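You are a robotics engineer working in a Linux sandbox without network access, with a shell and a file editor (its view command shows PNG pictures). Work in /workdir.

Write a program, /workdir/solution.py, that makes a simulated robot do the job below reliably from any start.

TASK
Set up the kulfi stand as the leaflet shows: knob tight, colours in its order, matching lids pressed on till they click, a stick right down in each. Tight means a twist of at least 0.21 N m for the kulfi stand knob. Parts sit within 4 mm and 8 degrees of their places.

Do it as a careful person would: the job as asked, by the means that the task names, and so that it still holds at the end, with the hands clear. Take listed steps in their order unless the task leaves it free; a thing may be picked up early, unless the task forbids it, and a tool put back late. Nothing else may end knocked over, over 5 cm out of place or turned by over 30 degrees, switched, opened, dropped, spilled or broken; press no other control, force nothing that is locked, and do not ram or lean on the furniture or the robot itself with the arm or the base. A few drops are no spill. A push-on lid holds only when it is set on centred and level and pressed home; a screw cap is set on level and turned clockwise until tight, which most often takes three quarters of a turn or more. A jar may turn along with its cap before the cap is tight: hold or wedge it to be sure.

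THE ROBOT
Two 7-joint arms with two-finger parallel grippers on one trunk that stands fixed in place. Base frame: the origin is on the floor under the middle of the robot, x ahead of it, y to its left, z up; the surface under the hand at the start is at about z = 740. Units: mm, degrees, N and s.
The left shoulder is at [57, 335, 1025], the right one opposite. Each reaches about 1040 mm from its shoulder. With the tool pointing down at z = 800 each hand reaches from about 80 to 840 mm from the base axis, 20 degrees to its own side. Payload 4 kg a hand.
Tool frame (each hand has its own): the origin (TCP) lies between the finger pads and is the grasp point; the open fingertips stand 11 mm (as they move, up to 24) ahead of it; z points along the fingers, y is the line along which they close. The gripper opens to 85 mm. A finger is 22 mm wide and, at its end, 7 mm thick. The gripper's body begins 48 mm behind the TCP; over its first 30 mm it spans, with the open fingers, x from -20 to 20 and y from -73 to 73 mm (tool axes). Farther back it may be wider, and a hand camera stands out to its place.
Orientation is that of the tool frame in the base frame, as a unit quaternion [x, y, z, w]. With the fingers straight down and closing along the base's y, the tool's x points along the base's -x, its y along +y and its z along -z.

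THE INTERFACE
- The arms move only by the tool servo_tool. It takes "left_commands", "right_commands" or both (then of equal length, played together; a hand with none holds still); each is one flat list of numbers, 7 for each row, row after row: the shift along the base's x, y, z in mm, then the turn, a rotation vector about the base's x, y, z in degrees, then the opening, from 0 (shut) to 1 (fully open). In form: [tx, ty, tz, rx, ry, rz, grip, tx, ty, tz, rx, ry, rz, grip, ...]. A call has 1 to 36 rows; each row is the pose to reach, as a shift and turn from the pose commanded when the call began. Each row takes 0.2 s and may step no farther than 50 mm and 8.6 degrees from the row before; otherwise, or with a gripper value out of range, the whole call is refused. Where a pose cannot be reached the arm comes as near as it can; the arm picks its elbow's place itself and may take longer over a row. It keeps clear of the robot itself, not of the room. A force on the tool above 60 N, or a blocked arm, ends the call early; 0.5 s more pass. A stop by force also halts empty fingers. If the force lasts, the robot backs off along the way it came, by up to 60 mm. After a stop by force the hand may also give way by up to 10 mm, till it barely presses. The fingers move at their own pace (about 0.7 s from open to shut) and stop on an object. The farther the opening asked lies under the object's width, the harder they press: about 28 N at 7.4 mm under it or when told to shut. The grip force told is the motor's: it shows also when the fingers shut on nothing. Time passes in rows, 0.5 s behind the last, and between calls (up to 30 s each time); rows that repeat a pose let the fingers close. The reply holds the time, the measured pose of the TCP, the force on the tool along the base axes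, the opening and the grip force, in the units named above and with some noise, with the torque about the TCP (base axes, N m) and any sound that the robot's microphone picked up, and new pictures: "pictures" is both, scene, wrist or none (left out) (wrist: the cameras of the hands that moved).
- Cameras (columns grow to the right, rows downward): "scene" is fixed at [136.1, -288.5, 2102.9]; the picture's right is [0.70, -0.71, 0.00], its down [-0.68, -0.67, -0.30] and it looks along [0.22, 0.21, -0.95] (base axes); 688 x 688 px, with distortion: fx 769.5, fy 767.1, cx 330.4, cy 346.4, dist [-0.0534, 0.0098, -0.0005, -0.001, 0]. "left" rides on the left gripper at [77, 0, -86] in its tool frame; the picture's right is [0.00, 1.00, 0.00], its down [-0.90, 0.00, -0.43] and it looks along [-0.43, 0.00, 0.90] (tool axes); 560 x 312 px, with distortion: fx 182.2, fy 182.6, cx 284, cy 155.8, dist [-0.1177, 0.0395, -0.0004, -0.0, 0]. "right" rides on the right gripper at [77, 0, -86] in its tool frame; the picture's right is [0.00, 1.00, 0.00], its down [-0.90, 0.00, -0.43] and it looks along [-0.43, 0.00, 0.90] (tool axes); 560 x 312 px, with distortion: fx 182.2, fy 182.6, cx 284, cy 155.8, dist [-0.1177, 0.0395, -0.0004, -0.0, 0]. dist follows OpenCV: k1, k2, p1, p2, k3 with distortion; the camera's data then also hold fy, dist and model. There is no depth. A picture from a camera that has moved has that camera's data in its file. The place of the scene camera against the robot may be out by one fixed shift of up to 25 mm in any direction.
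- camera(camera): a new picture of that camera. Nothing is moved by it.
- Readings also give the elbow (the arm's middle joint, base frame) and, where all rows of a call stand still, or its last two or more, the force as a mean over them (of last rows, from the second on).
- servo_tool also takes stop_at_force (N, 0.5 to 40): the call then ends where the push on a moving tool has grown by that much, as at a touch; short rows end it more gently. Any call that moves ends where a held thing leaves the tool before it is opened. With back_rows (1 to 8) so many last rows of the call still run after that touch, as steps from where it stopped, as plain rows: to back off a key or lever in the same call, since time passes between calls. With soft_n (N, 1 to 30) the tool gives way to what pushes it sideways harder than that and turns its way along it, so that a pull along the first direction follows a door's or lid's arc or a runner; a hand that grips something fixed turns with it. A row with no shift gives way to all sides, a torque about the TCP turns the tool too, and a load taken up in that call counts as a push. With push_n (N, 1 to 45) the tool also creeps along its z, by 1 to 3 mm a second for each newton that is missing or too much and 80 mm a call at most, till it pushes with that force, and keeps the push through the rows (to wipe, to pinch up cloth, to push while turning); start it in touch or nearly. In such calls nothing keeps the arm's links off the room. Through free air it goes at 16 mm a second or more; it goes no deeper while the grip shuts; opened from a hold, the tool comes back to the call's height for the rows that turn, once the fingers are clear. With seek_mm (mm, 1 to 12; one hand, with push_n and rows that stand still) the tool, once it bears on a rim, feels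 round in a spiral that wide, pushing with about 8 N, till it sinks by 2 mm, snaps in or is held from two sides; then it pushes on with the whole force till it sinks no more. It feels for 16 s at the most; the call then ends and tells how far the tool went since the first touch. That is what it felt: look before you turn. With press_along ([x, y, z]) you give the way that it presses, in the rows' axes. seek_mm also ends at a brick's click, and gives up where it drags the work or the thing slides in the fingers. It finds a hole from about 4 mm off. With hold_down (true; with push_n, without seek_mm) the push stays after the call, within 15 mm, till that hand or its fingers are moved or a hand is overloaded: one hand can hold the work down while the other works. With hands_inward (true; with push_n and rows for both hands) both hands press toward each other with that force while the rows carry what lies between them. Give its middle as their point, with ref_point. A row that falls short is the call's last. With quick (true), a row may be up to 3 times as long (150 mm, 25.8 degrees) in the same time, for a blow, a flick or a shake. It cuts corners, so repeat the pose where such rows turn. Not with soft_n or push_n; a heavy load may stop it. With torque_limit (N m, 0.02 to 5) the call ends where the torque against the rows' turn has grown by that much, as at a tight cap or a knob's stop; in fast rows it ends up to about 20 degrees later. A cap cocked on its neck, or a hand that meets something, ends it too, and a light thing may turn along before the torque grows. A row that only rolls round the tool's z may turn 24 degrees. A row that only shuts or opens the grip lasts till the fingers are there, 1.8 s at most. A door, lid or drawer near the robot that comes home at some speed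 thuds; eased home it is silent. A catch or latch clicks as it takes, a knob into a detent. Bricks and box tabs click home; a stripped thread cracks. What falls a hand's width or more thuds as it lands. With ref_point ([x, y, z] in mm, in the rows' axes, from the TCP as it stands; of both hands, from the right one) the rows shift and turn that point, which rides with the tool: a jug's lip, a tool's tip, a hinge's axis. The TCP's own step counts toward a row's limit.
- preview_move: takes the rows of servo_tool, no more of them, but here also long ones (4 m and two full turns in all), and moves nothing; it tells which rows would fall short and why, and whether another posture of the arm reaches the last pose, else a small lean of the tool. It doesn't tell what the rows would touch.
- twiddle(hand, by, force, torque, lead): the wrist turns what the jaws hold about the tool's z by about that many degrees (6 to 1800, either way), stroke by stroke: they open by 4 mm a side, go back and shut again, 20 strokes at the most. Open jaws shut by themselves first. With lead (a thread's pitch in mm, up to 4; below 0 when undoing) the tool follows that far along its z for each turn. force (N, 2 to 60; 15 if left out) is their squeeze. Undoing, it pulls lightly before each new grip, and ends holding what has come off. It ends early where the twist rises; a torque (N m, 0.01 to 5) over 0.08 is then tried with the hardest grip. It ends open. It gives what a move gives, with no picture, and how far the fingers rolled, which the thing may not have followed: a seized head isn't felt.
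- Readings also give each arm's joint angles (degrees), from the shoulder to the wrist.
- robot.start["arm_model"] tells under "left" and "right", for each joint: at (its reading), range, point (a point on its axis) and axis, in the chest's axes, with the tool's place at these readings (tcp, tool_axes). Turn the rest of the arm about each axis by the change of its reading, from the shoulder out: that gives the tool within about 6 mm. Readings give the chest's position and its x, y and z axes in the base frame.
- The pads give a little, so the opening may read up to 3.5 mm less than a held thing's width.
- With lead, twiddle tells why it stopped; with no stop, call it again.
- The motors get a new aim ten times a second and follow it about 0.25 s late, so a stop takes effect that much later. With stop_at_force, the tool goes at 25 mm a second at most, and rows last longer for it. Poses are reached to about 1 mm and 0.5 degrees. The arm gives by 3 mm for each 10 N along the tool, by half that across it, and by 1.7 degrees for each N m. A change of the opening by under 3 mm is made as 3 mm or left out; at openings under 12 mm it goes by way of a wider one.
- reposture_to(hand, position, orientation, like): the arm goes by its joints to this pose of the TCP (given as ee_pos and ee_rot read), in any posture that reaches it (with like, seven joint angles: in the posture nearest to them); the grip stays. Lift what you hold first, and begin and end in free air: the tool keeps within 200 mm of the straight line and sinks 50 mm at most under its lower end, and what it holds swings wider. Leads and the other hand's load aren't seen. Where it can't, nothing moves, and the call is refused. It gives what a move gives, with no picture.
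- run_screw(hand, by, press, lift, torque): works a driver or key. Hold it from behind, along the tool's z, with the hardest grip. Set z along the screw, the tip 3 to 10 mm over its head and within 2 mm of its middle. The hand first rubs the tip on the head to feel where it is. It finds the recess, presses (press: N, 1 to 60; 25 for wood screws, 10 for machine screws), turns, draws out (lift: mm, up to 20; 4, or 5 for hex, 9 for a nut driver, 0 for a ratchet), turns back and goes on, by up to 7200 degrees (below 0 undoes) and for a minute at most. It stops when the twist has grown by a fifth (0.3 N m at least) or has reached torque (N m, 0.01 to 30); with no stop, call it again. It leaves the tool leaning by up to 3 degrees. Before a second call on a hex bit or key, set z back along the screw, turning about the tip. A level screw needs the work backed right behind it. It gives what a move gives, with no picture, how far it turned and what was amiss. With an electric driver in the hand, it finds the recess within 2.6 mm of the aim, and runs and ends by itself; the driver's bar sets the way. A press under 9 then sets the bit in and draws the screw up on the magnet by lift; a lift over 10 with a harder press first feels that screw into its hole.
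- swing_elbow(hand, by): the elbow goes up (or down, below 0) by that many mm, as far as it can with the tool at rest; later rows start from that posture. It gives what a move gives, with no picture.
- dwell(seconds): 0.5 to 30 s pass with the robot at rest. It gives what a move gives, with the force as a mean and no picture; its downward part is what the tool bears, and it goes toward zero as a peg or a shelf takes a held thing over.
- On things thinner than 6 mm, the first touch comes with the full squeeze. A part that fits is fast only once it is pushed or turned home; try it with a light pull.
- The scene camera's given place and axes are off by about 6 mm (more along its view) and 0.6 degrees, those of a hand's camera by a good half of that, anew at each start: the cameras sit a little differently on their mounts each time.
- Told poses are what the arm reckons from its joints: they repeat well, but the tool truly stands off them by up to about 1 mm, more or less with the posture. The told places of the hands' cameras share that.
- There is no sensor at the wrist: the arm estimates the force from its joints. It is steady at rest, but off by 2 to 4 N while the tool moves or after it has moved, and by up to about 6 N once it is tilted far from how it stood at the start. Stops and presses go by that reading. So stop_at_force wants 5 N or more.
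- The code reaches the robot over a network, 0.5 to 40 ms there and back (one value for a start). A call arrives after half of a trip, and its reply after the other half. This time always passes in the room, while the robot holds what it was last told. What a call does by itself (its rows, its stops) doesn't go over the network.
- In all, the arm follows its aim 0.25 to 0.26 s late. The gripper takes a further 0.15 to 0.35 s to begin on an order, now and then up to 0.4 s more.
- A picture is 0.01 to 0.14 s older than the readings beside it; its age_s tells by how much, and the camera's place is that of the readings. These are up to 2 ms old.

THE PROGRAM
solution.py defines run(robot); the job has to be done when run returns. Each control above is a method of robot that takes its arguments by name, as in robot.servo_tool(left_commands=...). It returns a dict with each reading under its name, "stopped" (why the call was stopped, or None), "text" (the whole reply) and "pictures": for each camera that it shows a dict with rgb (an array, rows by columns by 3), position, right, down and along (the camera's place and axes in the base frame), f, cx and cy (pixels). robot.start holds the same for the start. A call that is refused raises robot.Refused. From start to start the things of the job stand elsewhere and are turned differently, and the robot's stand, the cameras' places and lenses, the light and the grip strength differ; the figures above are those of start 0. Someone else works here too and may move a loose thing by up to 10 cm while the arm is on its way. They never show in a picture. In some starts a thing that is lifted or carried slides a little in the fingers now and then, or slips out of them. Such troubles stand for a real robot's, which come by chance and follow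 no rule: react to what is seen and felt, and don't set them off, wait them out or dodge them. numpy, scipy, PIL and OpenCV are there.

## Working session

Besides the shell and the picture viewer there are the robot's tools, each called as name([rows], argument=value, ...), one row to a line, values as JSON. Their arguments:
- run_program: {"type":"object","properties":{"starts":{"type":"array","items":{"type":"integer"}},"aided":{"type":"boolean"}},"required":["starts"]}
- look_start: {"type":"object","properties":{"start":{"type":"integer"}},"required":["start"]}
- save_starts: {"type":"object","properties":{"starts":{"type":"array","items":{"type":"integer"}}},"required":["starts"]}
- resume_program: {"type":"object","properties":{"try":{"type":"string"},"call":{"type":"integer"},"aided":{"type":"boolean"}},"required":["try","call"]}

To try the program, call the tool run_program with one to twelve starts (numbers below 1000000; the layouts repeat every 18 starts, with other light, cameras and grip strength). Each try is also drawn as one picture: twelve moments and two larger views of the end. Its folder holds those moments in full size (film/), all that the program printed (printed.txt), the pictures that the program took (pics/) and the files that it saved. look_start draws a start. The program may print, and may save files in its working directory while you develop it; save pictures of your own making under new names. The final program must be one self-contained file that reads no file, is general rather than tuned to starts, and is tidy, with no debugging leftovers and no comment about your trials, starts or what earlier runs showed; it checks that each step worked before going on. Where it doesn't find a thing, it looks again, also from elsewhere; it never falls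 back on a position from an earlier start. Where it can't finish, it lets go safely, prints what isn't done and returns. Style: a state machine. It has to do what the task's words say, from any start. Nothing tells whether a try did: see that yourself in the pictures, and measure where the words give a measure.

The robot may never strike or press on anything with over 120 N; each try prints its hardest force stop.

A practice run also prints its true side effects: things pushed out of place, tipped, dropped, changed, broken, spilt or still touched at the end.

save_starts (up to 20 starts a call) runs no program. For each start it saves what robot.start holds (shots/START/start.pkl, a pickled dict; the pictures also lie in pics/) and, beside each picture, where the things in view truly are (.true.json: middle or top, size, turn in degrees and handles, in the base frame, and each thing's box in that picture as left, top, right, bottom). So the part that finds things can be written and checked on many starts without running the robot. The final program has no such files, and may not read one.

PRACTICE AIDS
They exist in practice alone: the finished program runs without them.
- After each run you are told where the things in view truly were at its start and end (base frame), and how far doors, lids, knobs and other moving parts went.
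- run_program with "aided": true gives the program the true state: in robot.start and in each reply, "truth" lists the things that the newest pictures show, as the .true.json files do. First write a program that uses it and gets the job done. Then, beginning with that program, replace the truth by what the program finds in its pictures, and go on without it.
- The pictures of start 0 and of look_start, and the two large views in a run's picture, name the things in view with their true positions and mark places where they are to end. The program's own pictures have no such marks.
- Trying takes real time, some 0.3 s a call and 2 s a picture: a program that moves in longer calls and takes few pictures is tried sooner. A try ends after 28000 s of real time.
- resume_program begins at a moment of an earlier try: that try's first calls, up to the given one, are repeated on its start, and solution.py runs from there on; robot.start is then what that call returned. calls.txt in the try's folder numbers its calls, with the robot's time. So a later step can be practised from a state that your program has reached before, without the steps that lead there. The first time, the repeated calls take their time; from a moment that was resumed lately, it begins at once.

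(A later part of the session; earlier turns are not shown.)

```bash
cd /workdir/dev; sed -n 316,376p p1.py; cat p2.py
```

```text
    The image is probed so many pixels inside and outside of the outline.
    """
    rows, pixels = np.arange(len(bodies))[:, None], view.project(bodies)
    corners = (pixels @ bearing(np.arange(25) * 15.0)[:, :2].T).argmax(1)
    sides = np.diff(pixels[rows, corners], axis=1)
    lengths = np.linalg.norm(sides, axis=-1) + 1e-9
    run = np.cumsum(lengths, axis=1)
    stations = run[:, -1:] * (np.arange(40) + 0.5) / 40
    side = (run[:, None] < stations[..., None]).sum(-1)
    share = ((run[rows, side] - stations) / lengths[rows, side])[..., None]
    on = bodies[rows, corners[rows, side]] * share + bodies[rows, corners[rows, side + 1]] * (1 - share)
    at, normals = view.project(on), unit(sides[rows, side][..., ::-1] * (1, -1))
    contrast = sample(image, at - inside * normals) - 0.75 * sample(image, at + outside * normals)
    seen = view.sees(on)
    return np.array([(contrast * seen).mean(1), seen.mean(1)])


def pose_match(views, kind, look, middles, axes, marks=()):
    """How well the views bear out the outline, and the marks, of a thing with each of these middles and axes."""
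    across = unit(np.cross(axes, (0.6, 0.48, 0.64)))
    frames = np.stack([across, np.cross(axes, across), axes], axis=1)

    def placed(profile, count):
        return middles[:, None] + (hull_points(profile, count) - kind.height / 2 * UP) @ frames

    bodies, borne_out, in_view = placed(kind.profile, 8 if kind is STICK else 20), 0, 0
    bleed = 0.6 if look in COLOURS else 0     # pixels by which it looks too wide
    for view in views:
        shares = hull_match(view, view.patches(look, 2 * kind.radius), bodies, 1.1 - bleed, 1.3 + bleed)
        borne_out, in_view = borne_out + shares[0], in_view + shares[1]
        for height, radius, side, mark, weight in marks:
            ring = placed(((height, radius),), 6)
            shown = view.sees(ring).mean(1) * (side * (unit(view.eye - middles) * axes).sum(1) > -0.1)
            there = np.clip(sample(view.likeness(mark or look), view.project(ring)), 0, 1).mean(1)
            borne_out += weight * shown * (there - 0.35)
    return borne_out / np.maximum(in_view, 0.4 + 0.35 * len(views))


def support(points, posts, reach):
    """At each point, the highest top within reach among upright posts (x, y, radius, top)."""
    tops = np.full(points.shape[:-1], TABLE)
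    for post in posts:
        tops[(level_distance(points, post[:3]) < post[2] + reach) & (tops < post[3])] = post[3]
    return tops


def seed_points(views, kind, look, centre, reach, rng):
    """Points over the table, within reach of a centre, that have this look in most views, and in how many."""
    images = [view.patches(look, 2 * kind.radius) for view in views]
    points = [centre[None]]
    for view, image in zip(views, images):
        pixels = np.argwhere((image > 0.5) & (view.hidden < view.eye[2] - 1))[:, ::-1]
        if len(pixels):
            points.append(view.onto_plane(rng.choice(pixels, 60000), (TABLE + 3 + 165 * rng.random((60000, 1)) ** 2) * UP))
    points = np.vstack(points)
    points = points[(np.abs(points - centre)[:, :2] < reach).all(1)]
    seen = np.array([view.sees(points) for view in views])
    alike = [sample(cv2.dilate(image, None), view.project(points)) > 0.5 for view, image in zip(views, images)]
    votes = (seen & alike).sum(0)
    agreed = votes > 0.65 * seen.sum(0)


def find_slide(view, top, axis):
    """How far a held stick has slid down, going by where its dark top ends in the slit between the pads."""
    slides = np.arange(26, -18, -0.25)
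    light = sample(view.edge_image('light'), view.project(top - slides[:, None] * axis))
    rise = (light[12:] - light[:-12]) * (light[:-12] < 0.5 * TABLE_GREY)
    steep = np.flatnonzero(rise > 0.25 * TABLE_GREY)
    return slides[6 + steep[0] + rise[steep[0]:][:12].argmax()] if len(steep) else math.nan


def find_tip(view, pinch, tip):
    """The pixel at which a held stick ends against the bare table; None if it is not seen."""
    start, end = view.project(np.array([pinch + 0.3 * (tip - pinch), tip]))
    length = np.linalg.norm(end - start)
    along = (end - start) / length
    across = along[::-1] * (1, -1)
    runs, sides = np.arange(0, length + 40, 0.25), np.arange(-20, 20.1, 0.25)
    strip = sample(view.edge_image('wood'), start + runs[:, None, None] * along + sides[:, None] * across, cv2.INTER_CUBIC)
    ridge = cv2.GaussianBlur(strip - np.median(strip, axis=1, keepdims=True), (0, 0), sigmaX=3, sigmaY=1)
    first, last = (offsets.reshape(-1, 1) for offsets in np.meshgrid(np.arange(-4, 4.1, 0.25), np.arange(-5, 5.1, 0.25)))
    lines = np.clip(first + (last - first) * runs / length, -20, 20)
    strengths = ridge[np.arange(len(runs)), np.round((lines + 20) * 4).astype(int)]
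    best = strengths[:, runs < length].sum(1).argmax()
    strength = strengths[best]
    faded = np.flatnonzero(strength < 0.3 * np.median(strength[:40]))
    if np.median(strength[:40]) < 8 or not len(faded) or faded[0] < 40:
        return None
    end = np.flatnonzero(strength[:faded[0] + 1] > 0.5 * np.median(strength[faded[0] - 36:faded[0] - 14]))[-1]
    return start + runs[end] * along + lines[best, end] * across


# ---------------------------------------------------------------------------------------------
# Moving

FULL_OPENING = 85.0
UPPER_ARM, FOREARM, WRIST_TO_TCP = 420.0, 315.0, 310.0
HEADINGS = np.arange(-220.0, 221.0, 10.0)
OVER_ALL = TABLE + 112      # clear of every part but the sticks
LOW_ELBOW = TABLE + 310
GIVE = 0.75                 # mm of command for each newton of push

# Points on the gripper's body, its camera and the wrist, in the tool frame.
HOUSING = np.array([(x, y, -48) for x in (-20, 0, 20) for y in np.linspace(-73, 73, 13)]
                   + [(x, y, -72) for x in range(30, 101, 14) for y in (-24, -8, 8, 24)]
                   + [(*(45 if z > -240 else 60) * bearing(angle)[:2], z)
                      for angle in range(0, 360, 45) for z in range(-370, -89, 40)])


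class Trouble(Exception):
    """A step did not work as it should."""


def attitude(heading, lean):
    """The tool pointing down, with its camera toward the heading and its fingers leaning that way."""
    return yawed(heading) * pitched(-lean) * Rotation.from_quat([1, 0, 0, 0])


@dataclass(frozen=True)
class Pose:
    """A pose of the tool with the fingers closing level, or an array of such poses."""
    place: np.ndarray
    heading: float
    lean: float = 0.0

    def __getitem__(self, index):
        heading, lean = np.broadcast_arrays(self.heading, self.lean, self.place[:, 0])[:2]
        return Pose(self.place[index], heading[index], lean[index])

    @property
    def turn(self):
        return attitude(self.heading, self.lean)

    def carry(self, points):
        """Where these points of the tool frame lie."""
        return self.place[..., None, :] + points @ np.swapaxes(self.turn.as_matrix(), -1, -2)

    def raised(self, rise):
        return replace(self, place=self.place + np.multiply.outer(rise, UP))

    def withdrawn(self, distance):
        return replace(self, place=self.place - self.turn.apply(distance * UP))

    def at_least(self, height):
        return self.raised(np.maximum(height - self.place[..., 2], 0))

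    def toward(self, goal, share):
        return Pose(self.place + np.multiply.outer(share, goal.place - self.place),
                    self.heading + share * (goal.heading - self.heading), self.lean + share * (goal.lean - self.lean))

    def is_near(self, other):
        return (level_distance(self.place, other.place) < 30
                and math.hypot(self.heading - other.heading, 2 * (self.lean - other.lean)) < 25)


def steps_between(start, goal, stride):
    """Poses from start to goal, one a row, with short steps at both ends."""
    rows = max(np.linalg.norm(goal.place - start.place) / stride,
               math.hypot(goal.heading - start.heading, goal.lean - start.lean) / 7.8)
    for count in itertools.count(1):
        steps = np.minimum(np.minimum(np.arange(1, count + 1), np.arange(count, 0, -1)) / 2.5, 1)
        if steps.sum() >= rows:
            return [start.toward(goal, share) for share in np.cumsum(steps) / steps.sum()]


def finger_points(opening):
    return np.array([(x, side * (opening / 2 + share * finger_thickness(behind)), tip_reach(opening) - behind)
                     for x in (-11, 0, 11) for side in (-1, 1) for share in (0, 1) for behind in (0, 15, 30, 42, 55)])


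def clearance(points, posts, enough):
    """The least gap between each set of points and upright posts (x, y, radius, top); a gap overhead counts twice."""
    flat = points.reshape(-1, 3)
    gaps = np.full(len(flat), float(enough))
    for x, y, radius, top in posts:
        low = np.flatnonzero((flat[:, 2] < top + enough / 2) & (np.abs(flat[:, 0] - x) < radius + enough))
        gap = np.maximum(np.hypot(flat[low, 0] - x, flat[low, 1] - y) - radius, 2 * (flat[low, 2] - top))
        gaps[low] = np.minimum(gaps[low], gap)
    return gaps.reshape(points.shape[:-1]).min(-1)


class Lie(Enum):
    READY = auto()      # upright on the table or in the rack
    ASTRAY = auto()     # lying in some other known way
    HELD = auto()
    LOST = auto()       # only its last place is known


@dataclass(eq=False)
class Thing:
    kind: Kind
    look: str
    foot: np.ndarray
    yaw: float = 0.0
    tilt: float = 0.0   # toward its yaw
    lie: Lie = Lie.READY

    @property
    def known(self):
        return self.lie in (Lie.READY, Lie.ASTRAY)

    @property
    def turn(self):
        return yawed(self.yaw) * pitched(self.tilt)

    @property
    def axis(self):
        return self.turn.apply(UP)

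    @property
    def middle(self):
        return self.foot + self.kind.height / 2 * self.axis

    @property
    def points(self):
        return self.foot + self.turn.apply(hull_points(self.kind.solid, 24))

    @property
    def posts(self):
        kind, slant = self.kind, math.sin(math.radians(self.tilt))
        ends = self.foot + np.linspace(0, kind.height, 2 + int(slant * kind.height / 10))[:, None] * self.axis
        return [(*(first + second)[:2] / 2, max(kind.radius, 7), max(first[2], second[2]) + slant * kind.radius)
                for first, second in zip(ends, ends[1:])]

    def put(self, middle, axis, lie):
        self.foot, self.lie = middle - self.kind.height / 2 * axis, lie
        self.yaw = math.degrees(math.atan2(axis[1], axis[0]))
        self.tilt = math.degrees(math.atan2(math.hypot(*axis[:2]), axis[2]))

    def turn_round(self):
        self.put(self.middle, -self.axis, self.lie)

    def grasp(self, heading, lean):
        """The pose at which the pads take it, with the fingertips short of what it lies on."""
        kind, slant = self.kind, np.radians(lean)
        pinch, floor = self.foot + kind.pinch * self.axis, self.points[:, 2].min() + (0 if kind is STICK else 2.5)
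        lowest = pinch[2] - kind.bite * np.cos(slant) - 11 * np.abs(np.sin(slant))
        return Pose(pinch, heading, lean).withdrawn(tip_reach(kind.width) - kind.bite).raised(np.maximum(floor - lowest, 0))


@dataclass
class Hold:
    """How a thing sits in the fingers: its foot and its turn in the tool frame."""
    thing: Thing
    foot: np.ndarray
    turn: Rotation
    slide: float = math.nan     # what the camera read for a stick before it was lifted

    @classmethod
    def taken(cls, thing, pose):
        """The hold that the fingers get when they shut at this pose; the pads centre and align the thing."""
        tilt = math.degrees(math.atan2(thing.axis @ bearing(pose.heading), thing.axis[2]))
        turn = attitude(0, pose.lean + tilt).inv() * yawed(thing.yaw - pose.heading)
        pinch = pose.turn.inv().apply(thing.foot + thing.kind.pinch * thing.axis - pose.place) * (1, 0, 1)
        return cls(thing, pinch - turn.apply(thing.kind.pinch * UP), turn)

    @property
    def axis(self):
        return self.turn.apply(UP)

    @property
    def lean(self):
        """The tool's lean at which the thing is upright."""
        return math.degrees(math.atan2(self.axis[0], -self.axis[2]))

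    @property
    def middle(self):
        return self.foot + self.thing.kind.height / 2 * self.axis

    @property
    def points(self):
        return self.foot + self.turn.apply(hull_points(self.thing.kind.solid, 24))

    def pose_for(self, foot, heading):
        """The tool's pose at which the thing stands upright on this foot."""
        return Pose(foot - attitude(heading, self.lean).apply(self.foot), heading, self.lean)


class Hand:
    """One arm, with its gripper, its camera and what it holds."""

    def __init__(self, robot, name):
        self.robot, self.name, self.side = robot, name, 1 if name == 'left' else -1
        self.reply = robot.start
        self.shoulder = np.add(robot.start['chest position'], robot.start['arm_model'][name]['point'][1])
        self.rest = Pose(np.array([380.0, 560.0 * self.side, 1020.0]), 30.0 * self.side)
        self.camera = Camera(robot.start['pictures'][name], self.place, self.turn)
        self.opening, self.hold = FULL_OPENING, None
        self.clicked = False    # whether a click was heard since it last took something

    def reading(self, key):
        return np.array(self.reply[f'{self.name}_{key}'], float)

    @property
    def place(self):
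        return self.reading('ee_pos')

    @property
    def turn(self):
        return Rotation.from_quat(self.reading('ee_rot'))

    @property
    def width(self):
        return float(self.reading('gripper_width'))

    @property
    def twist(self):
        """The torque against a clockwise turn."""
        return float(self.reading('moment')[2])

    @property
    def pose(self):
        closing, fingers = self.turn.as_matrix().T[1:]
        ahead = self.azimuth(self.place)
        heading = ahead + wrap(math.degrees(math.atan2(closing[0], -closing[1])) - ahead)
        return Pose(self.place, heading, math.degrees(math.atan2(fingers @ bearing(heading), -fingers[2])))

    def carry(self, points):
        """Where these points of the tool frame lie now."""
        return self.place + self.turn.apply(points)

    def points(self, opening):
        """Points on the hand and its load, in the tool frame."""
        return np.vstack([finger_points(max(opening, self.width)), HOUSING] + ([self.hold.points] if self.hold else []))

    def azimuth(self, place):
        return np.degrees(np.arctan2(place[..., 1] - self.shoulder[1], place[..., 0] - self.shoulder[0]))

    def strain(self, pose):
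        """How hard it is to take a pose with the elbow up; 0 is easy, 10 too hard."""
        def angle(first, second):
            return np.degrees(np.arctan2(first, second))

        across, closing, fingers = np.moveaxis(pose.turn.as_matrix(), -1, 0)
        wrist = pose.place - WRIST_TO_TCP * fingers
        span = np.linalg.norm(wrist - self.shoulder, axis=-1)
        pitch = (np.arcsin((wrist - self.shoulder)[..., 2] / span)
                 - np.arccos(np.clip((span ** 2 + FOREARM ** 2 - UPPER_ARM ** 2) / (2 * span * FOREARM), -1, 1)))
        forearm = yawed(self.azimuth(wrist)) * pitched(-np.degrees(pitch))
        along, sideways, over = np.moveaxis(forearm.inv().apply(fingers), -1, 0)
        bend, roll = angle(np.hypot(sideways, over), along), angle(np.abs(sideways), -over)
        spin = angle(np.abs(forearm.inv().apply(closing)[..., 0]), forearm.inv().apply(across)[..., 0])
        crowding = 380 - level_distance(wrist, self.shoulder * (1, -1, 1))
        excess = np.maximum.reduce([(span - 660) / 65, (310 - span) / 55, (30 - bend) / 18, (bend - 100) / 20,
                                    (roll - 100) / 40, (spin - 135) / 35, crowding / 80, 0 * span])
        swing = np.abs(pose.heading - self.azimuth(pose.place))
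        return 10 * excess ** 2 + (swing / 130) ** 2 + 100 * (swing > 135)

    def can_reach(self, *goals):
        """Whether the arm could go through the poses."""
        start, back, rows = self.pose, self.turn.inv(), [np.zeros(7)]
        for goal in goals:
            for pose in (start.toward(goal, share) for share in (0.25, 0.5, 0.75, 1)):
                turn = (pose.turn * back).as_rotvec(degrees=True)
                turn = min(turn, turn - 360 * unit(turn), key=lambda option: np.linalg.norm(option - rows[-1][3:6]))
                rows.append(np.r_[pose.place - self.place, turn, self.opening / FULL_OPENING])
            start = goal
        return 'fall short' not in self.robot.preview_move(**{f'{self.name}_commands': np.ravel(rows[1:]).tolist()})['text']

    def send(self, rows, **options):
        """Plays rows of shift, turn and opening, all in mm and degrees; listens, and minds the load."""
        rows = np.array(rows, float)
        self.opening = rows[-1, 6]
        rows[:, 6] = np.clip(rows[:, 6] / FULL_OPENING, 0, 1)
        self.reply = self.robot.servo_tool(**{f'{self.name}_commands': rows.ravel().tolist()}, **options)
        self.clicked |= 'snap' in str(self.reply.get('heard'))
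        if self.hold and not self.clicked:
            kind = self.hold.thing.kind
            if 'left the tool' in str(self.reply['stopped']) or self.width < 0.8 * kind.width - 2:
                self.release(kind.width + 14)
                raise Trouble(f'the {kind.name} slipped out of the fingers')
        return self.reply

    def follow(self, *goals, opening=None, stride=45.0, **options):
        """Goes through the poses in straight lines, and comes to rest; tells whether nothing stopped it."""
        opening = self.opening if opening is None else opening
        askew = (self.pose.turn * self.turn.inv()).as_rotvec(degrees=True)
        if np.linalg.norm(askew) > 4:
            self.send([[0, 0, 0, *turn, opening] for turn in np.linspace(0, askew, 2 + int(np.linalg.norm(askew) / 6))])
        path = [self.pose]
        for goal in goals:
            path += steps_between(path[-1], goal, stride) + [goal]
        start, place, turn = path.pop(0), self.place, self.turn
        while path:
            chunk = list(itertools.takewhile(lambda pose: abs(pose.heading - start.heading) < 120, path[:36]))
            self.send([[*(pose.place - place), *(pose.turn * turn.inv()).as_rotvec(degrees=True), opening]
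                       for pose in chunk], **options)
            start, path = chunk[-1], path[len(chunk):]
            place, turn = start.place, start.turn
            if self.reply['stopped'] or np.linalg.norm(self.place - place) > 40:
                return False
        return True

    def feel_down(self, goal, slack):
        """Lowers the tool till it meets something twice, or is within slack of the goal; gives the height left."""
        for _ in range(5):
            before = self.place[2]
            if self.follow(goal, stride=5, stop_at_force=8):
                break
            if before - self.place[2] < 1.5 or self.place[2] - goal.place[2] < slack:
                break
        return self.place[2] - goal.place[2]

    def press(self, force):
        """Pushes down with about this force, and eases off again."""
        self.send([[0, 0, -GIVE * force * share, 0, 0, 0, self.opening] for share in (0.4, 0.7, 0.9, 1, 1, 1, 0.5, 0)])

    def grip(self, opening):
        self.send([[0, 0, 0, 0, 0, 0, opening]])

    def release(self, opening):
        """Opens the fingers; the thing counts as lost till it is seen or felt again."""
        hold, self.hold = self.hold, None
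        hold.thing.put(self.carry(hold.middle), self.turn.apply(hold.axis), Lie.LOST)
        self.grip(max(opening, 24))

    def view(self):
        picture = self.robot.camera(camera=self.name)['pictures'][self.name]
        return View(picture, self.camera, self.place, self.turn, self.width)

    def read_slide(self, view):
        top = self.carry(self.hold.foot + STICK.height * self.hold.axis)
        return find_slide(view, top, self.turn.apply(self.hold.axis))

    def past_load(self, view):
        return view.hiding([self.carry(self.hold.points)]) if self.hold else view

    def vantage(self, point, heading, lean, distance):
        """A pose from which the camera sees the point clear of the fingers."""
        sight = np.array([-0.07, 0, 1]) * distance + self.camera.place
        return Pose(point - attitude(heading, lean).apply(sight), heading, lean)

    def raise_elbow(self):
        """Keeps the forearm off the things on the table."""
        height = self.reading('elbow')[2]
        if height < LOW_ELBOW:
            with contextlib.suppress(self.robot.Refused):
                self.reply = self.robot.swing_elbow(hand=self.name, by=LOW_ELBOW + 150 - height)
            note('elbow', height, self.reading('elbow'), self.reading('joint angles'))  # DEV

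    def unfold(self):
        """Takes the resting pose with the elbow up and the wrist joints in mid-range, if the arm can."""
        with contextlib.suppress(self.robot.Refused):
            self.reply = self.robot.reposture_to(hand=self.name, position=self.rest.place.tolist(),
                                                 orientation=self.rest.turn.as_quat().tolist(),
                                                 like=[-30 * self.side, 20, 0, 95, 0, 70, 0])
```

```bash
cd /workdir/dev; sed -n 1,470p p3.py
```

```text
# ---------------------------------------------------------------------------------------------
# The job

SLOTS = range(6)            # the stand's holes, clockwise from the far left
STEPS = [(PLATE, None), (KNOB, None)] + [(kind, slot) for kind in (MOULD, LID, STICK) for slot in SLOTS]
SUPPORT = {LID: MOULD, STICK: LID}
BUILT_STAND = ((8, 87.6), (56, 87.9))
BUILT_MOULD = ((48, 18.2), (73, 21), (85, 21))
STAND_RINGS = ((TABLE + 10, 15.5), (TABLE + 10, 18))
PLATE_HOLES = ((TABLE + PLATE.seat + PLATE.height, HOLE_RADIUS),)
WORK_AREA = (290, 600)      # how far the parts may lie ahead of or behind the stand, and to either side
SIDE_ROOM = 740             # how far the hands may go to either side
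ROOM_TO_FALL = 30           # how much wider than a thing the fingers open when they set it aside
BACK_OFF = 40               # how far they then draw back before they rise
THREAD_PITCH = 1.25
TIGHT = 0.3                 # over what is asked, as the reading is coarse
PATIENCE = 12               # entries into one state without a step being done
SEARCHES = 3                # surveys in a row for a part that does not turn up


class State(Enum):
    UNFOLD = auto()
    SURVEY = auto()
    HUNT = auto()
    FETCH = auto()
    PLACE = auto()
    CHECK_PLATE = auto()
    TIGHTEN = auto()
    CHECK_MOULD = auto()
    PRESS_LID = auto()
    PUSH_STICK = auto()
    SET_ASIDE = auto()
    DONE = auto()
    GIVE_UP = auto()


FINISHING = {PLATE: State.CHECK_PLATE, KNOB: State.TIGHTEN, MOULD: State.CHECK_MOULD, LID: State.PRESS_LID,
             STICK: State.PUSH_STICK}


@dataclass
class Option:
    """A pose that a hand might take; for a pick also the thing, and the step it serves (None: it goes aside)."""
    cost: float
    hand: Hand
    pose: Pose
    thing: Thing = None
    step: tuple = None


class Table:
    """What is known to stand on the table, and how that is kept up to date from pictures."""

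    def __init__(self):
        self.stand = self.rack = self.leaflet = self.order = None
        self.loose, self.done = [], set()
        self.first_scene = self.scene = None    # the fixed camera's first and latest pictures

    def look(self, kind, slot):
        return {PLATE: 'light', KNOB: 'dark', STICK: 'cane'}.get(kind) or self.order[slot]

    def seat(self, kind, slot):
        """Where the foot of a part belongs."""
        offset = 0 if slot is None else HOLE_CIRCLE * bearing(self.stand.yaw - 60 * slot)
        return self.stand.foot + offset + kind.seat * UP

    def open_steps(self, thing=None):
        """The steps still to do, or those of them that the thing would serve."""
        return [step for step in STEPS if step not in self.done
                and (thing is None or (step[0], self.look(*step)) == (thing.kind, thing.look))]

    def built(self, steps):
        return [Thing(kind, self.look(kind, slot), self.seat(kind, slot)) for kind, slot in steps]

    def covers_knob(self, unless_seen):
        """Whether the knob has fallen through the plate; if it is lost, the answer is as given."""
        knob = next(thing for thing in self.loose if thing.kind is KNOB)
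        under = level_distance(knob.middle, self.stand.foot) < 80 and knob.middle[2] < TABLE + PLATE.seat
        return under if knob.known else unless_seen

    def take_back(self, step):
        """Counts what a step has set as a part that has to go aside."""
        self.done.remove(step)
        self.loose += [replace(thing, lie=Lie.ASTRAY) for thing in self.built([step])]

    def rack_holes(self):
        return self.rack.place + self.rack.turn.apply([((k - 2.5) * RACK_PITCH, 0, -32) for k in range(6)])

    def posts(self, without=None, step=None):
        """Everything as upright posts (x, y, radius, top), but for one loose thing and what a step builds on."""
        if not self.stand:
            return np.zeros((1, 4))
        things = [self.stand] + [thing for thing in self.loose if thing.known and thing is not without]
        things += self.built(done for done in self.done if not step or done[1] is None or done[1] != step[1])
        posts = [post for thing in things for post in thing.posts]
        if not step or step[1] is not None:
            posts.append((*self.stand.foot[:2], 10, TABLE + PLATE.entry))
        if self.rack:
            posts += [(*hole[:2], 0.64 * RACK_WIDTH, RACK_TOP) for hole in self.rack_holes()]
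        if self.leaflet is not None:
            sides = np.linspace(self.leaflet[:2], self.leaflet[2:], 4)
            posts += [(x + 25, y, 28, min(z + 90, self.leaflet[3, 2])) for side in sides for x, y, z in np.linspace(*side, 13)]
        return np.array(posts)

    def free_feet(self, feet, thing):
        """Those of the places at which the thing would not stand in something else."""
        posts = self.posts(without=thing)
        return feet[clearance(feet[:, None], posts + (0, 0, 0, 100), 20) > 0.6 * min(thing.kind.radius, 25)]

    def free_spots(self, thing, side):
        """Some places well inside the table's edges on one side, each with the room that it leaves round the thing."""
        spots = grid(np.array([self.stand.foot[0], 240 * side, TABLE]), 100, 220, 20)
        room = clearance(spots[:, None], self.posts(without=thing) + (0, 0, 0, 200), 200) - thing.kind.size
        merit, chosen = np.minimum(room, 90) - level_distance(spots, np.array([560, 220 * side, 0])) / 10, []
        for _ in range(4):
            chosen.append(merit.argmax())
            merit[level_distance(spots, spots[chosen[-1]]) < 70] = -np.inf
        return spots[chosen], room[chosen]

    def unexplained(self, views, look):
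        """The views less the leaflet, the known things that have this look, and what the others stand in front of."""
        things = [thing for thing in self.loose if thing.known] + self.built(self.done) + [self.stand] * (look != 'light')
        rack = self.rack.place + self.rack.turn.apply(np.vstack([RACK_FACE, RACK_FACE - (RACK_TOP - TABLE) * UP]))
        alike = [thing.points for thing in things if thing.look == look or (look, thing.look) == ('cane', 'yellow')]
        if look == 'dark':      # so are the plate's holes and the moulds' shadows
            alike += [self.seat(PLATE, slot) + hull_points(((PLATE.height, HOLE_RADIUS),)) for slot in SLOTS if self.done]
            alike += [thing.points for thing in self.loose if thing.kind is PLATE and thing.known]
            alike += [thing.foot + hull_points(((0, 22),)) for thing in things if thing.kind is MOULD]
        return [view.hiding([rack] + [thing.points for thing in things], 1, wholly=False).hiding(alike + [self.leaflet], 1)
                for view in views]

    def locate(self, thing, view, reach):
        """Finds an upright thing anew within reach of where it was; tells whether it is there."""
        feet = self.free_feet(grid(thing.foot, reach, reach, 4), thing)
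        for match, foot in search([view], thing.kind.profile, thing.look, feet, count=2):
            fit = fit_outline([view], hull_points(thing.kind.profile), thing.look, foot)
            note('locate', thing.kind.name, thing.look, reach, 'match', match, 'sup', fit.support, 'g', fit.growth, 'moved', fit.place - thing.foot, 'at', fit.place)  # DEV
            if min(match, fit.support) > 0.45 and match + fit.support > 1.1 and abs(fit.growth) < 1.2:
                thing.foot = fit.place
                if thing.kind is PLATE:
                    thing.yaw = pattern_yaw([view], fit.place, ((TABLE + PLATE.height, HOLE_RADIUS),))
                return True
        return False

    def locate_round(self, thing, view, reach):
        """Finds a thing, and those round it, anew; gives the farthest that one has moved, or None if it is gone."""
        before = {other: other.foot for other in self.loose if other.lie is Lie.READY}
        if thing.kind is STICK:
            found = self.locate_rack([view])
        else:
            found = self.locate(thing, view, 8) or self.locate(thing, view, reach)
        for other in before:
            if other is not thing and other.kind is not STICK and level_distance(other.foot, thing.foot) < 220:
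                borne_out, in_view = outline_match(view, other.kind.profile, other.look, other.foot[None])[:, 0]
                if in_view > 0.7 and borne_out < 0.2:
                    self.locate(other, view, reach)
        return max(level_distance(other.foot, foot) for other, foot in before.items()) if found else None

    def locate_rack(self, views):
        """Finds the rack anew, and the sticks in it along with it; tells whether it is in view."""
        known = self.rack
        rack = known and fit_outline(views, RACK_FACE, 'wood', known.place, known.turn, tilt=(0, 0, 5), reach=5)
        if not rack or rack.support < 0.55:
            rack = find_rack(views, self.stand.foot)
        if rack: note('rack', rack.support, rack.place - (known or rack).place, (rack.turn * (known or rack).turn.inv()).as_rotvec(degrees=True)[2])  # DEV
        if not rack or rack.support < (0.55 if len(views) == 1 else 0.3):
            return False
        if known and (rack.turn * known.turn.inv()).magnitude() > math.pi / 2:
            rack.turn = yawed(180) * rack.turn
        racked = [(thing, level_distance(self.rack_holes(), thing.foot).argmin()) for thing in self.loose
                  if thing.kind is STICK and thing.lie is Lie.READY]
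        self.rack = rack
        for stick, hole in racked:
            stick.foot = self.rack_holes()[hole]
        return True

    def locate_stand(self, views):
        """Finds the stand anew; gives how far it has moved."""
        profile, rings = (BUILT_STAND, PLATE_HOLES) if self.done else (STAND.profile, STAND_RINGS)
        bodies = [thing.foot + hull_points(BUILT_MOULD if thing.kind is MOULD else thing.kind.profile, 24)
                  for thing in self.built(self.done) if thing.kind is not PLATE]
        bare = [view.hiding(bodies) for view in views]
        fit = fit_outline(bare, hull_points(profile), 'light', self.stand.foot)
        note('stand', fit.support, fit.growth, fit.place - self.stand.foot, fit.place)  # DEV
        if fit.support < 0.55:
            _, foot = search(views, profile, 'light', grid(self.stand.foot, 120, 120, 4))[0]
            bare = [view.hiding([body + foot - self.stand.foot for body in bodies]) for view in views]
            fit = fit_outline(bare, hull_points(profile), 'light', foot)
            note('stand wide', fit.support, fit.growth, fit.place - self.stand.foot, fit.place)  # DEV
            if fit.support < 0.4:
                raise Trouble('the stand is not in sight')
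        moved, self.stand.foot = level_distance(fit.place, self.stand.foot), fit.place
        filled = {slot: self.order[slot] for kind, slot in self.done if kind is MOULD}
        if filled and (moved > 4 or len(filled) == len(SLOTS)):
            self.stand.yaw += colour_turn(views, self.stand.foot, {self.stand.yaw - 60 * slot: colour for slot, colour in filled.items()})
        if len(filled) < len(SLOTS):
            self.stand.yaw += wrap(pattern_yaw(bare, fit.place, rings) - self.stand.yaw, 60)
        note('stand yaw', self.stand.yaw)  # DEV
        return moved

    def locate_built(self, kind, slot, view):
        """The foot of the mould or lid in a slot, as the picture shows it; None if it is not there."""
        profile, colour = BUILT_MOULD if kind is MOULD else kind.profile, self.order[slot]
        for match, foot in search([view], profile, colour, grid(self.seat(kind, slot), 8, 8, 4)):
            fit = fit_outline([view], hull_points(profile), colour, foot)
            note('built', kind.name, slot, 'match', match, 'sup', fit.support, 'g', fit.growth, 'off', fit.place - self.seat(kind, slot), fit.place)  # DEV
            if fit.support > 0.5 and abs(fit.growth) < 1.2:
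                return fit.place
        return None

    def take_stock(self, views):
        """Lists the loose parts: a part that is not seen upright counts as lost."""
        self.loose = [Thing(STICK, 'cane', hole) for hole in self.rack_holes()]
        needed = Counter((kind, self.look(kind, slot)) for kind, slot in STEPS if kind is not STICK)
        feet = grid(self.stand.foot * (1, 0, 1), *WORK_AREA, 4)
        for kind, look in sorted(needed, key=lambda entry: -entry[0].size):
            things = [Thing(kind, look, self.stand.foot, lie=Lie.LOST) for _ in range(needed[kind, look])]
            found = search(views, kind.profile, look, self.free_feet(feet, things[0]), count=len(things))
            note('stock', kind.name, look, [(round(float(m), 2), p[:2].round().tolist()) for m, p in found])  # DEV
            for thing, (match, foot) in zip(things, found):
                thing.foot, thing.lie = foot, Lie.READY if match > 0.5 else Lie.LOST
            self.loose += things

    def check_stock(self, views):
        """Counts as lost whatever is not seen upright in its place."""
        for thing in self.loose:
            if thing.lie is not Lie.READY:
                thing.lie = Lie.LOST
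            elif thing.kind is not STICK:
                match, foot = (search(views, thing.kind.profile, thing.look, grid(thing.foot, 8, 8, 4)) or [(0, None)])[0]
                note('check', thing.kind.name, thing.look, match, thing.foot[:2].round())  # DEV
                thing.foot, thing.lie = (foot, Lie.READY) if match > 0.55 else (thing.foot, Lie.LOST)

    def guesses(self, thing, views):
        """Places at which to look for a lost thing, the likeliest first."""
        kind, centre = thing.kind, self.stand.foot * (1, 0, 1)
        scene, *views = self.unexplained([self.scene] + views, thing.look)
        found = [entry[:2] for entry in find_strays(views, kind, thing.look, centre, WORK_AREA, self.posts(), 4)]
        found = [(match - 0.3 * is_unchanged(scene, self.first_scene, place), place) for match, place in found]
        found += [(match, place) for match, place in find_new(scene, self.first_scene, kind, thing.look)
                  if abs(place[0] - centre[0]) < WORK_AREA[0] + 50 and abs(place[1]) < SIDE_ROOM]
        found.append((0.55, thing.middle * (1, 1, 0) + (TABLE + 20) * UP))
        note('guesses', kind.name, thing.look, 'last', thing.middle.round(), [(round(float(m), 2), p.round().tolist()) for m, p in found])  # DEV
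        places = []
        for _, place in sorted(found, key=lambda entry: level_distance(entry[1], thing.middle) / 800 - entry[0]):
            if all(level_distance(place, other) > 60 for other in places):
                places.append(place)
        return places[:4]

    def make_out(self, thing, views, place):
        """How well close views show a lost thing near a place, and how it lies: (match, middle, axis)."""
        kind, views, found = thing.kind, self.unexplained(views, thing.look), [(0.0, None, None)]
        for match, middle, axis in find_strays(views, kind, thing.look, place, (90, 90), self.posts(), 2):
            note('made out', match, middle, axis)  # DEV
            if kind in (PLATE, MOULD, LID):
                turn = Rotation.align_vectors([axis], [UP])[0]
                fit = fit_outline(views, hull_points(kind.profile) - kind.height / 2 * UP, thing.look, middle, turn,
                                  shift=(5, 5, 5), tilt=(8, 8, 0), frame=turn)
                note('refined', fit.support, fit.growth, fit.place, fit.turn.apply(UP))  # DEV
                middle, axis = (fit.place, fit.turn.apply(UP)) if fit.support > 0.5 else (middle, axis)
            if kind is STICK and abs(axis[2]) > 0.98 and level_distance(self.rack_holes(), middle).min() < 8:
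                match += 0.25       # it shows poorly against the rack
            elif thing.look not in COLOURS and is_unchanged(self.scene, self.first_scene, middle):
                match -= 0.17
            if kind is not PLATE or np.linalg.norm(middle - self.stand.foot) > 25:
                found.append((match, middle, axis))
        return max(found, key=lambda entry: entry[0])

    def enter(self, thing, middle, axis):
        """Notes how a thing lies, rounded to what is likely."""
        kind = thing.kind
        if kind in (PLATE, STICK) and axis[2] < 0:
            axis = -axis
        if max(kind.radius, 25) * math.hypot(*axis[:2]) < 5.5:
            axis = np.sign(axis[2]) * UP
        elif kind is STICK and axis[2] < 0.06:
            axis = unit(axis * (1, 1, 0))
        thing.put(middle, axis, Lie.ASTRAY)
        over_table = thing.points[:, 2].min() - (PLATE.height if kind is PLATE else 0) - TABLE
        if over_table < 5:
            thing.foot = thing.foot - over_table * UP
        if thing.tilt > 0:
            return
        if kind is STICK and level_distance(self.rack_holes(), middle).min() < 8:
            thing.foot, thing.lie = min(self.rack_holes(), key=lambda hole: level_distance(hole, middle)), Lie.READY
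        elif kind is not STICK and over_table < 5:
            thing.lie = Lie.READY

    def step_under(self, thing):
        """The step on or in whose seat a thing stands upright, if any."""
        kind, height = thing.kind, thing.foot[2] - TABLE
        if thing.tilt < 6 and kind.seat - 12 < height < max(kind.entry - 8, kind.seat + 12):
            return next((step for step in self.open_steps(thing) if level_distance(self.seat(*step), thing.foot) < 7), None)
        return None


class Job:
    """The state machine."""

    def __init__(self, robot):
        self.robot, self.table = robot, Table()
        self.hands = [Hand(robot, 'right'), Hand(robot, 'left')]
        self.hand = self.hands[0]
        self.scene_camera = Camera(robot.start['pictures']['scene'])
        self.stand_for = {}         # the stand as each hand measured it from four sides
        self.overview = []          # the pictures of the last survey
        self.part = self.step = None
        self.misses = []            # hands and poses that failed in this step
        self.searches = 0
        self.uncovered = False      # whether the plate was taken off to look for the knob
        self.entries = Counter()

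    def run(self):
        actions = {State.UNFOLD: self.unfold, State.SURVEY: self.survey, State.HUNT: self.hunt, State.FETCH: self.fetch,
                   State.PLACE: self.place, State.CHECK_PLATE: self.check_plate, State.TIGHTEN: self.tighten,
                   State.CHECK_MOULD: self.check_mould, State.PRESS_LID: self.press_lid,
                   State.PUSH_STICK: self.push_stick, State.SET_ASIDE: self.set_aside}
        state = State.UNFOLD
        state = resume(self, state)  # DEV
        while state in actions:
            snapshot(self, state)  # DEV
            self.entries[state] += 1
            try:
                state = actions[state]() if self.entries[state] <= PATIENCE else State.GIVE_UP
            except (Trouble, self.robot.Refused) as trouble:
                print(f'{state.name}: {trouble}')
                state = State.SET_ASIDE
        self.finish()

    # Getting about

    def park(self):
        self.hand.follow(*self.route(self.hand.rest, self.hand.opening))
        self.hand.unfold()

    def use(self, hand):
        if hand is not self.hand:
            self.park()
            self.hand = hand

    def clear_height(self, start, goal, opening):
        """The lowest height of the TCP at which the hand and its load pass over everything."""
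        path = start.toward(goal, np.linspace(0, 1, 41))
        points = (path.carry(self.hand.points(opening)) - path.place[:, None] * UP).reshape(-1, 3)
        heights = np.full(len(points), OVER_ALL)
        for post in self.table.posts():
            if post[3] + 10 > OVER_ALL:
                heights = np.maximum(heights, (level_distance(points, post[:3]) < post[2] + 15) * (post[3] + 20))
        return (heights - points[:, 2]).max()

    def route(self, goal, opening):
        """Poses that rise, go across and come down to the goal, but no lower than all is clear."""
        start = self.hand.pose
        height = self.clear_height(start, goal, opening)
        lowest = goal.at_least(self.clear_height(goal, goal, opening))
        return ([start.at_least(height)] * bool(start.place[2] < height - 2) + [goal.at_least(height)]
                + [lowest] * bool(lowest.place[2] < height - 2))

    def travel(self, goal, opening=None):
        hand = self.hand
        opening = hand.opening if opening is None else opening
        if not hand.follow(*self.route(goal, opening), opening=opening, stride=35 if hand.hold else 45):
            raise Trouble('the hand was stopped on its way')
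        hand.raise_elbow()

    def view(self):
        return self.hand.past_load(self.hand.view())

    # Choosing poses

    def awkwardness(self, hand, poses, opening, posts):
        """For each pose, how hard it is to reach, to rise from it and to keep clear of the posts and the room."""
        fingers, housing = poses.carry(finger_points(opening)), poses.carry(HOUSING)
        gaps = np.minimum.reduce([clearance(fingers, posts, 14), clearance(housing, posts, 14),
                                  2 * (housing[..., 2].min(-1) - TABLE), SIDE_ROOM - np.abs(housing[..., 1]).max(-1)])
        return np.maximum(hand.strain(poses), hand.strain(poses.raised(110))) + 10 * (1 - gaps / 14) ** 2

    def easiest(self, options):
        """The cheapest option that the arm can reach and that is not like one that failed; takes up its hand."""
        def misses(option):
            return sum(hand is option.hand and pose.is_near(option.pose) for hand, pose in self.misses)

        options = sorted(options, key=lambda option: option.cost)[:200]
        for _ in range(PATIENCE if options else 0):
            best = min(options, key=lambda option: option.cost + 6 * misses(option))
            self.use(best.hand)
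            if best.hand.can_reach(*self.route(best.pose, best.hand.opening), best.pose):
                return best
            note('out of reach', best.hand.name, best.cost, best.pose)  # DEV
            self.misses += [(best.hand, best.pose)] * 3
        raise Trouble('no pose is within reach')

    def picks(self, thing, hand):
        """The poses at which a thing is easiest to take, for each lean."""
        kind = thing.kind
        leans = np.arange(-min(kind.lean, 20), kind.lean + 1, 5) if thing.lie is Lie.READY else np.arange(-45, 66, 5)
        poses = thing.grasp(*map(np.ravel, np.meshgrid(HEADINGS, leans)))
        askew = np.degrees(np.arcsin(np.clip(bearing(poses.heading + 90) @ thing.axis, -1, 1)))
        costs = self.awkwardness(hand, poses, kind.width + 14, self.table.posts(without=thing))
        costs += (askew / 10) ** 2 + (poses.lean / 60) ** 2
        best = (costs <= np.roll(costs, 1)) & (costs <= np.roll(costs, -1)) & (costs < min(costs.min() + 15, 60))
        return [Option(costs[k], hand, poses[k], thing) for k in np.flatnonzero(best)]

    def seatings(self, hand, hold, step, heading):
        """The poses at which a held thing stands on its seat, coming from this heading."""
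        poses = hold.pose_for(self.table.seat(*step), HEADINGS)
        costs = self.awkwardness(hand, poses, step[0].width + 9, self.table.posts(hold.thing, step))
        return poses, costs + (hold.lean / 15) ** 2 + np.abs(HEADINGS - heading) / 200

    def restings(self, hand, hold):
        """The poses at which a held thing may be let go on a free spot, best upright, else lying where it is easy to take."""
        kind = hold.thing.kind
        spots, room = self.table.free_spots(hold.thing, hand.side)
        rests = {(wrap(hold.lean + sign * tilt), tilt, cost) for tilt, cost in kind.rests for sign in (1, -1)}
        choices = [(spot, heading, *rest) for spot in range(len(spots)) for heading in HEADINGS[::2]
                   for rest in rests if abs(rest[0]) < 86] or [(0, 0, 0, 0, 50)]
        spot, heading, lean, tilt, costs = np.array(choices, float).T
        spots, room = spots[spot.astype(int)], room[spot.astype(int)]
        poses = Pose(spots - attitude(heading, lean).apply(hold.middle), heading, lean)
        resting = TABLE + (PLATE.height if kind is PLATE else 0) - poses.carry(hold.points)[..., 2].min(1)
        fall = np.maximum.reduce([TABLE + 6 - poses.carry(HOUSING)[..., 2].min(1),
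                                  TABLE - poses.carry(finger_points(kind.width))[..., 2].min(1), resting]) - resting
        poses = poses.raised(resting + fall)
        posts, ahead = self.table.posts(without=hold.thing), hand.azimuth(spots)
        costs += np.maximum(*(self.awkwardness(hand, poses.withdrawn(back), kind.width + ROOM_TO_FALL, posts)
                              for back in (0, BACK_OFF)))
        again = (Pose(spots + 25 * UP, ahead + wrap(heading + turn - ahead), 60) for turn in (0, 180))
        lying = tilt > (45 if kind is STICK else 80)
        costs += lying * np.minimum.reduce([self.awkwardness(hand, pose, kind.width + 14, posts) for pose in again])
        return poses, costs + 10 * np.maximum(1 - room / 50, 0) ** 2 + fall / 4 + (lean / 60) ** 2

    def ways(self, thing, hand):
        """The options for a hand to take a thing to a seat, the far ones first, or else aside."""
        table, kind, astray, options = self.table, thing.kind, thing.lie is Lie.ASTRAY, []
        steps = sorted(table.open_steps(thing), key=lambda step: -level_distance(table.seat(*step), self.hands[0].shoulder))
        urgency = astray * np.interp(table.stand.foot[0] - thing.middle[0], (150, 230), (8, 22))    # by the table's edge
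        for pick in self.picks(thing, hand):
            hold = Hold.taken(thing, pick.pose)
            cost = pick.cost + level_distance(thing.foot, table.stand.foot) / 200 + 0.8 * (hand is not self.hand) - urgency
            if astray:
                options.append(replace(pick, cost=cost + self.restings(hand, hold)[1].min()))
            if not astray or kind is STICK and abs(hold.lean) <= kind.lean:
                options += [replace(pick, cost=cost + self.seatings(hand, hold, step, pick.pose.heading)[1].min(), step=step)
                            for step in (steps if astray else steps[:1])]
        return options

    def plan(self, things):
        """The easiest option to go on with one of the things; a lying stick may be taken by either end."""
        options = []
        for thing, hand in itertools.product(things, self.hands):
            options += self.ways(thing, hand)
            if thing.kind is STICK and thing.tilt > 60:
                thing.turn_round()
                options += self.ways(thing, hand)
        best = self.easiest(options)
        if level_distance(best.thing.grasp(best.pose.heading, best.pose.lean).place, best.pose.place) > 40:
            best.thing.turn_round()
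        note('plan', best.thing.kind.name, best.thing.look, best.thing.lie.name, 'to', best.step[1] if best.step else 'ASIDE', 'cost', best.cost, best.hand.name, 'lean', best.pose.lean, 'heading', best.pose.heading, 'from', best.thing.foot, 'holdlean', Hold.taken(best.thing, best.pose).lean)  # DEV
        return best

    def easiest_pose(self, poses, costs):
        return self.easiest([Option(costs[k], self.hand, poses[k]) for k in np.argsort(costs)[:200]]).pose

    # Looking for things

    def look_round(self):
        """Pictures of the whole table from both hands, each time from other places."""
        ahead = self.table.stand.foot[0] - 140 if self.table.stand else 420
```

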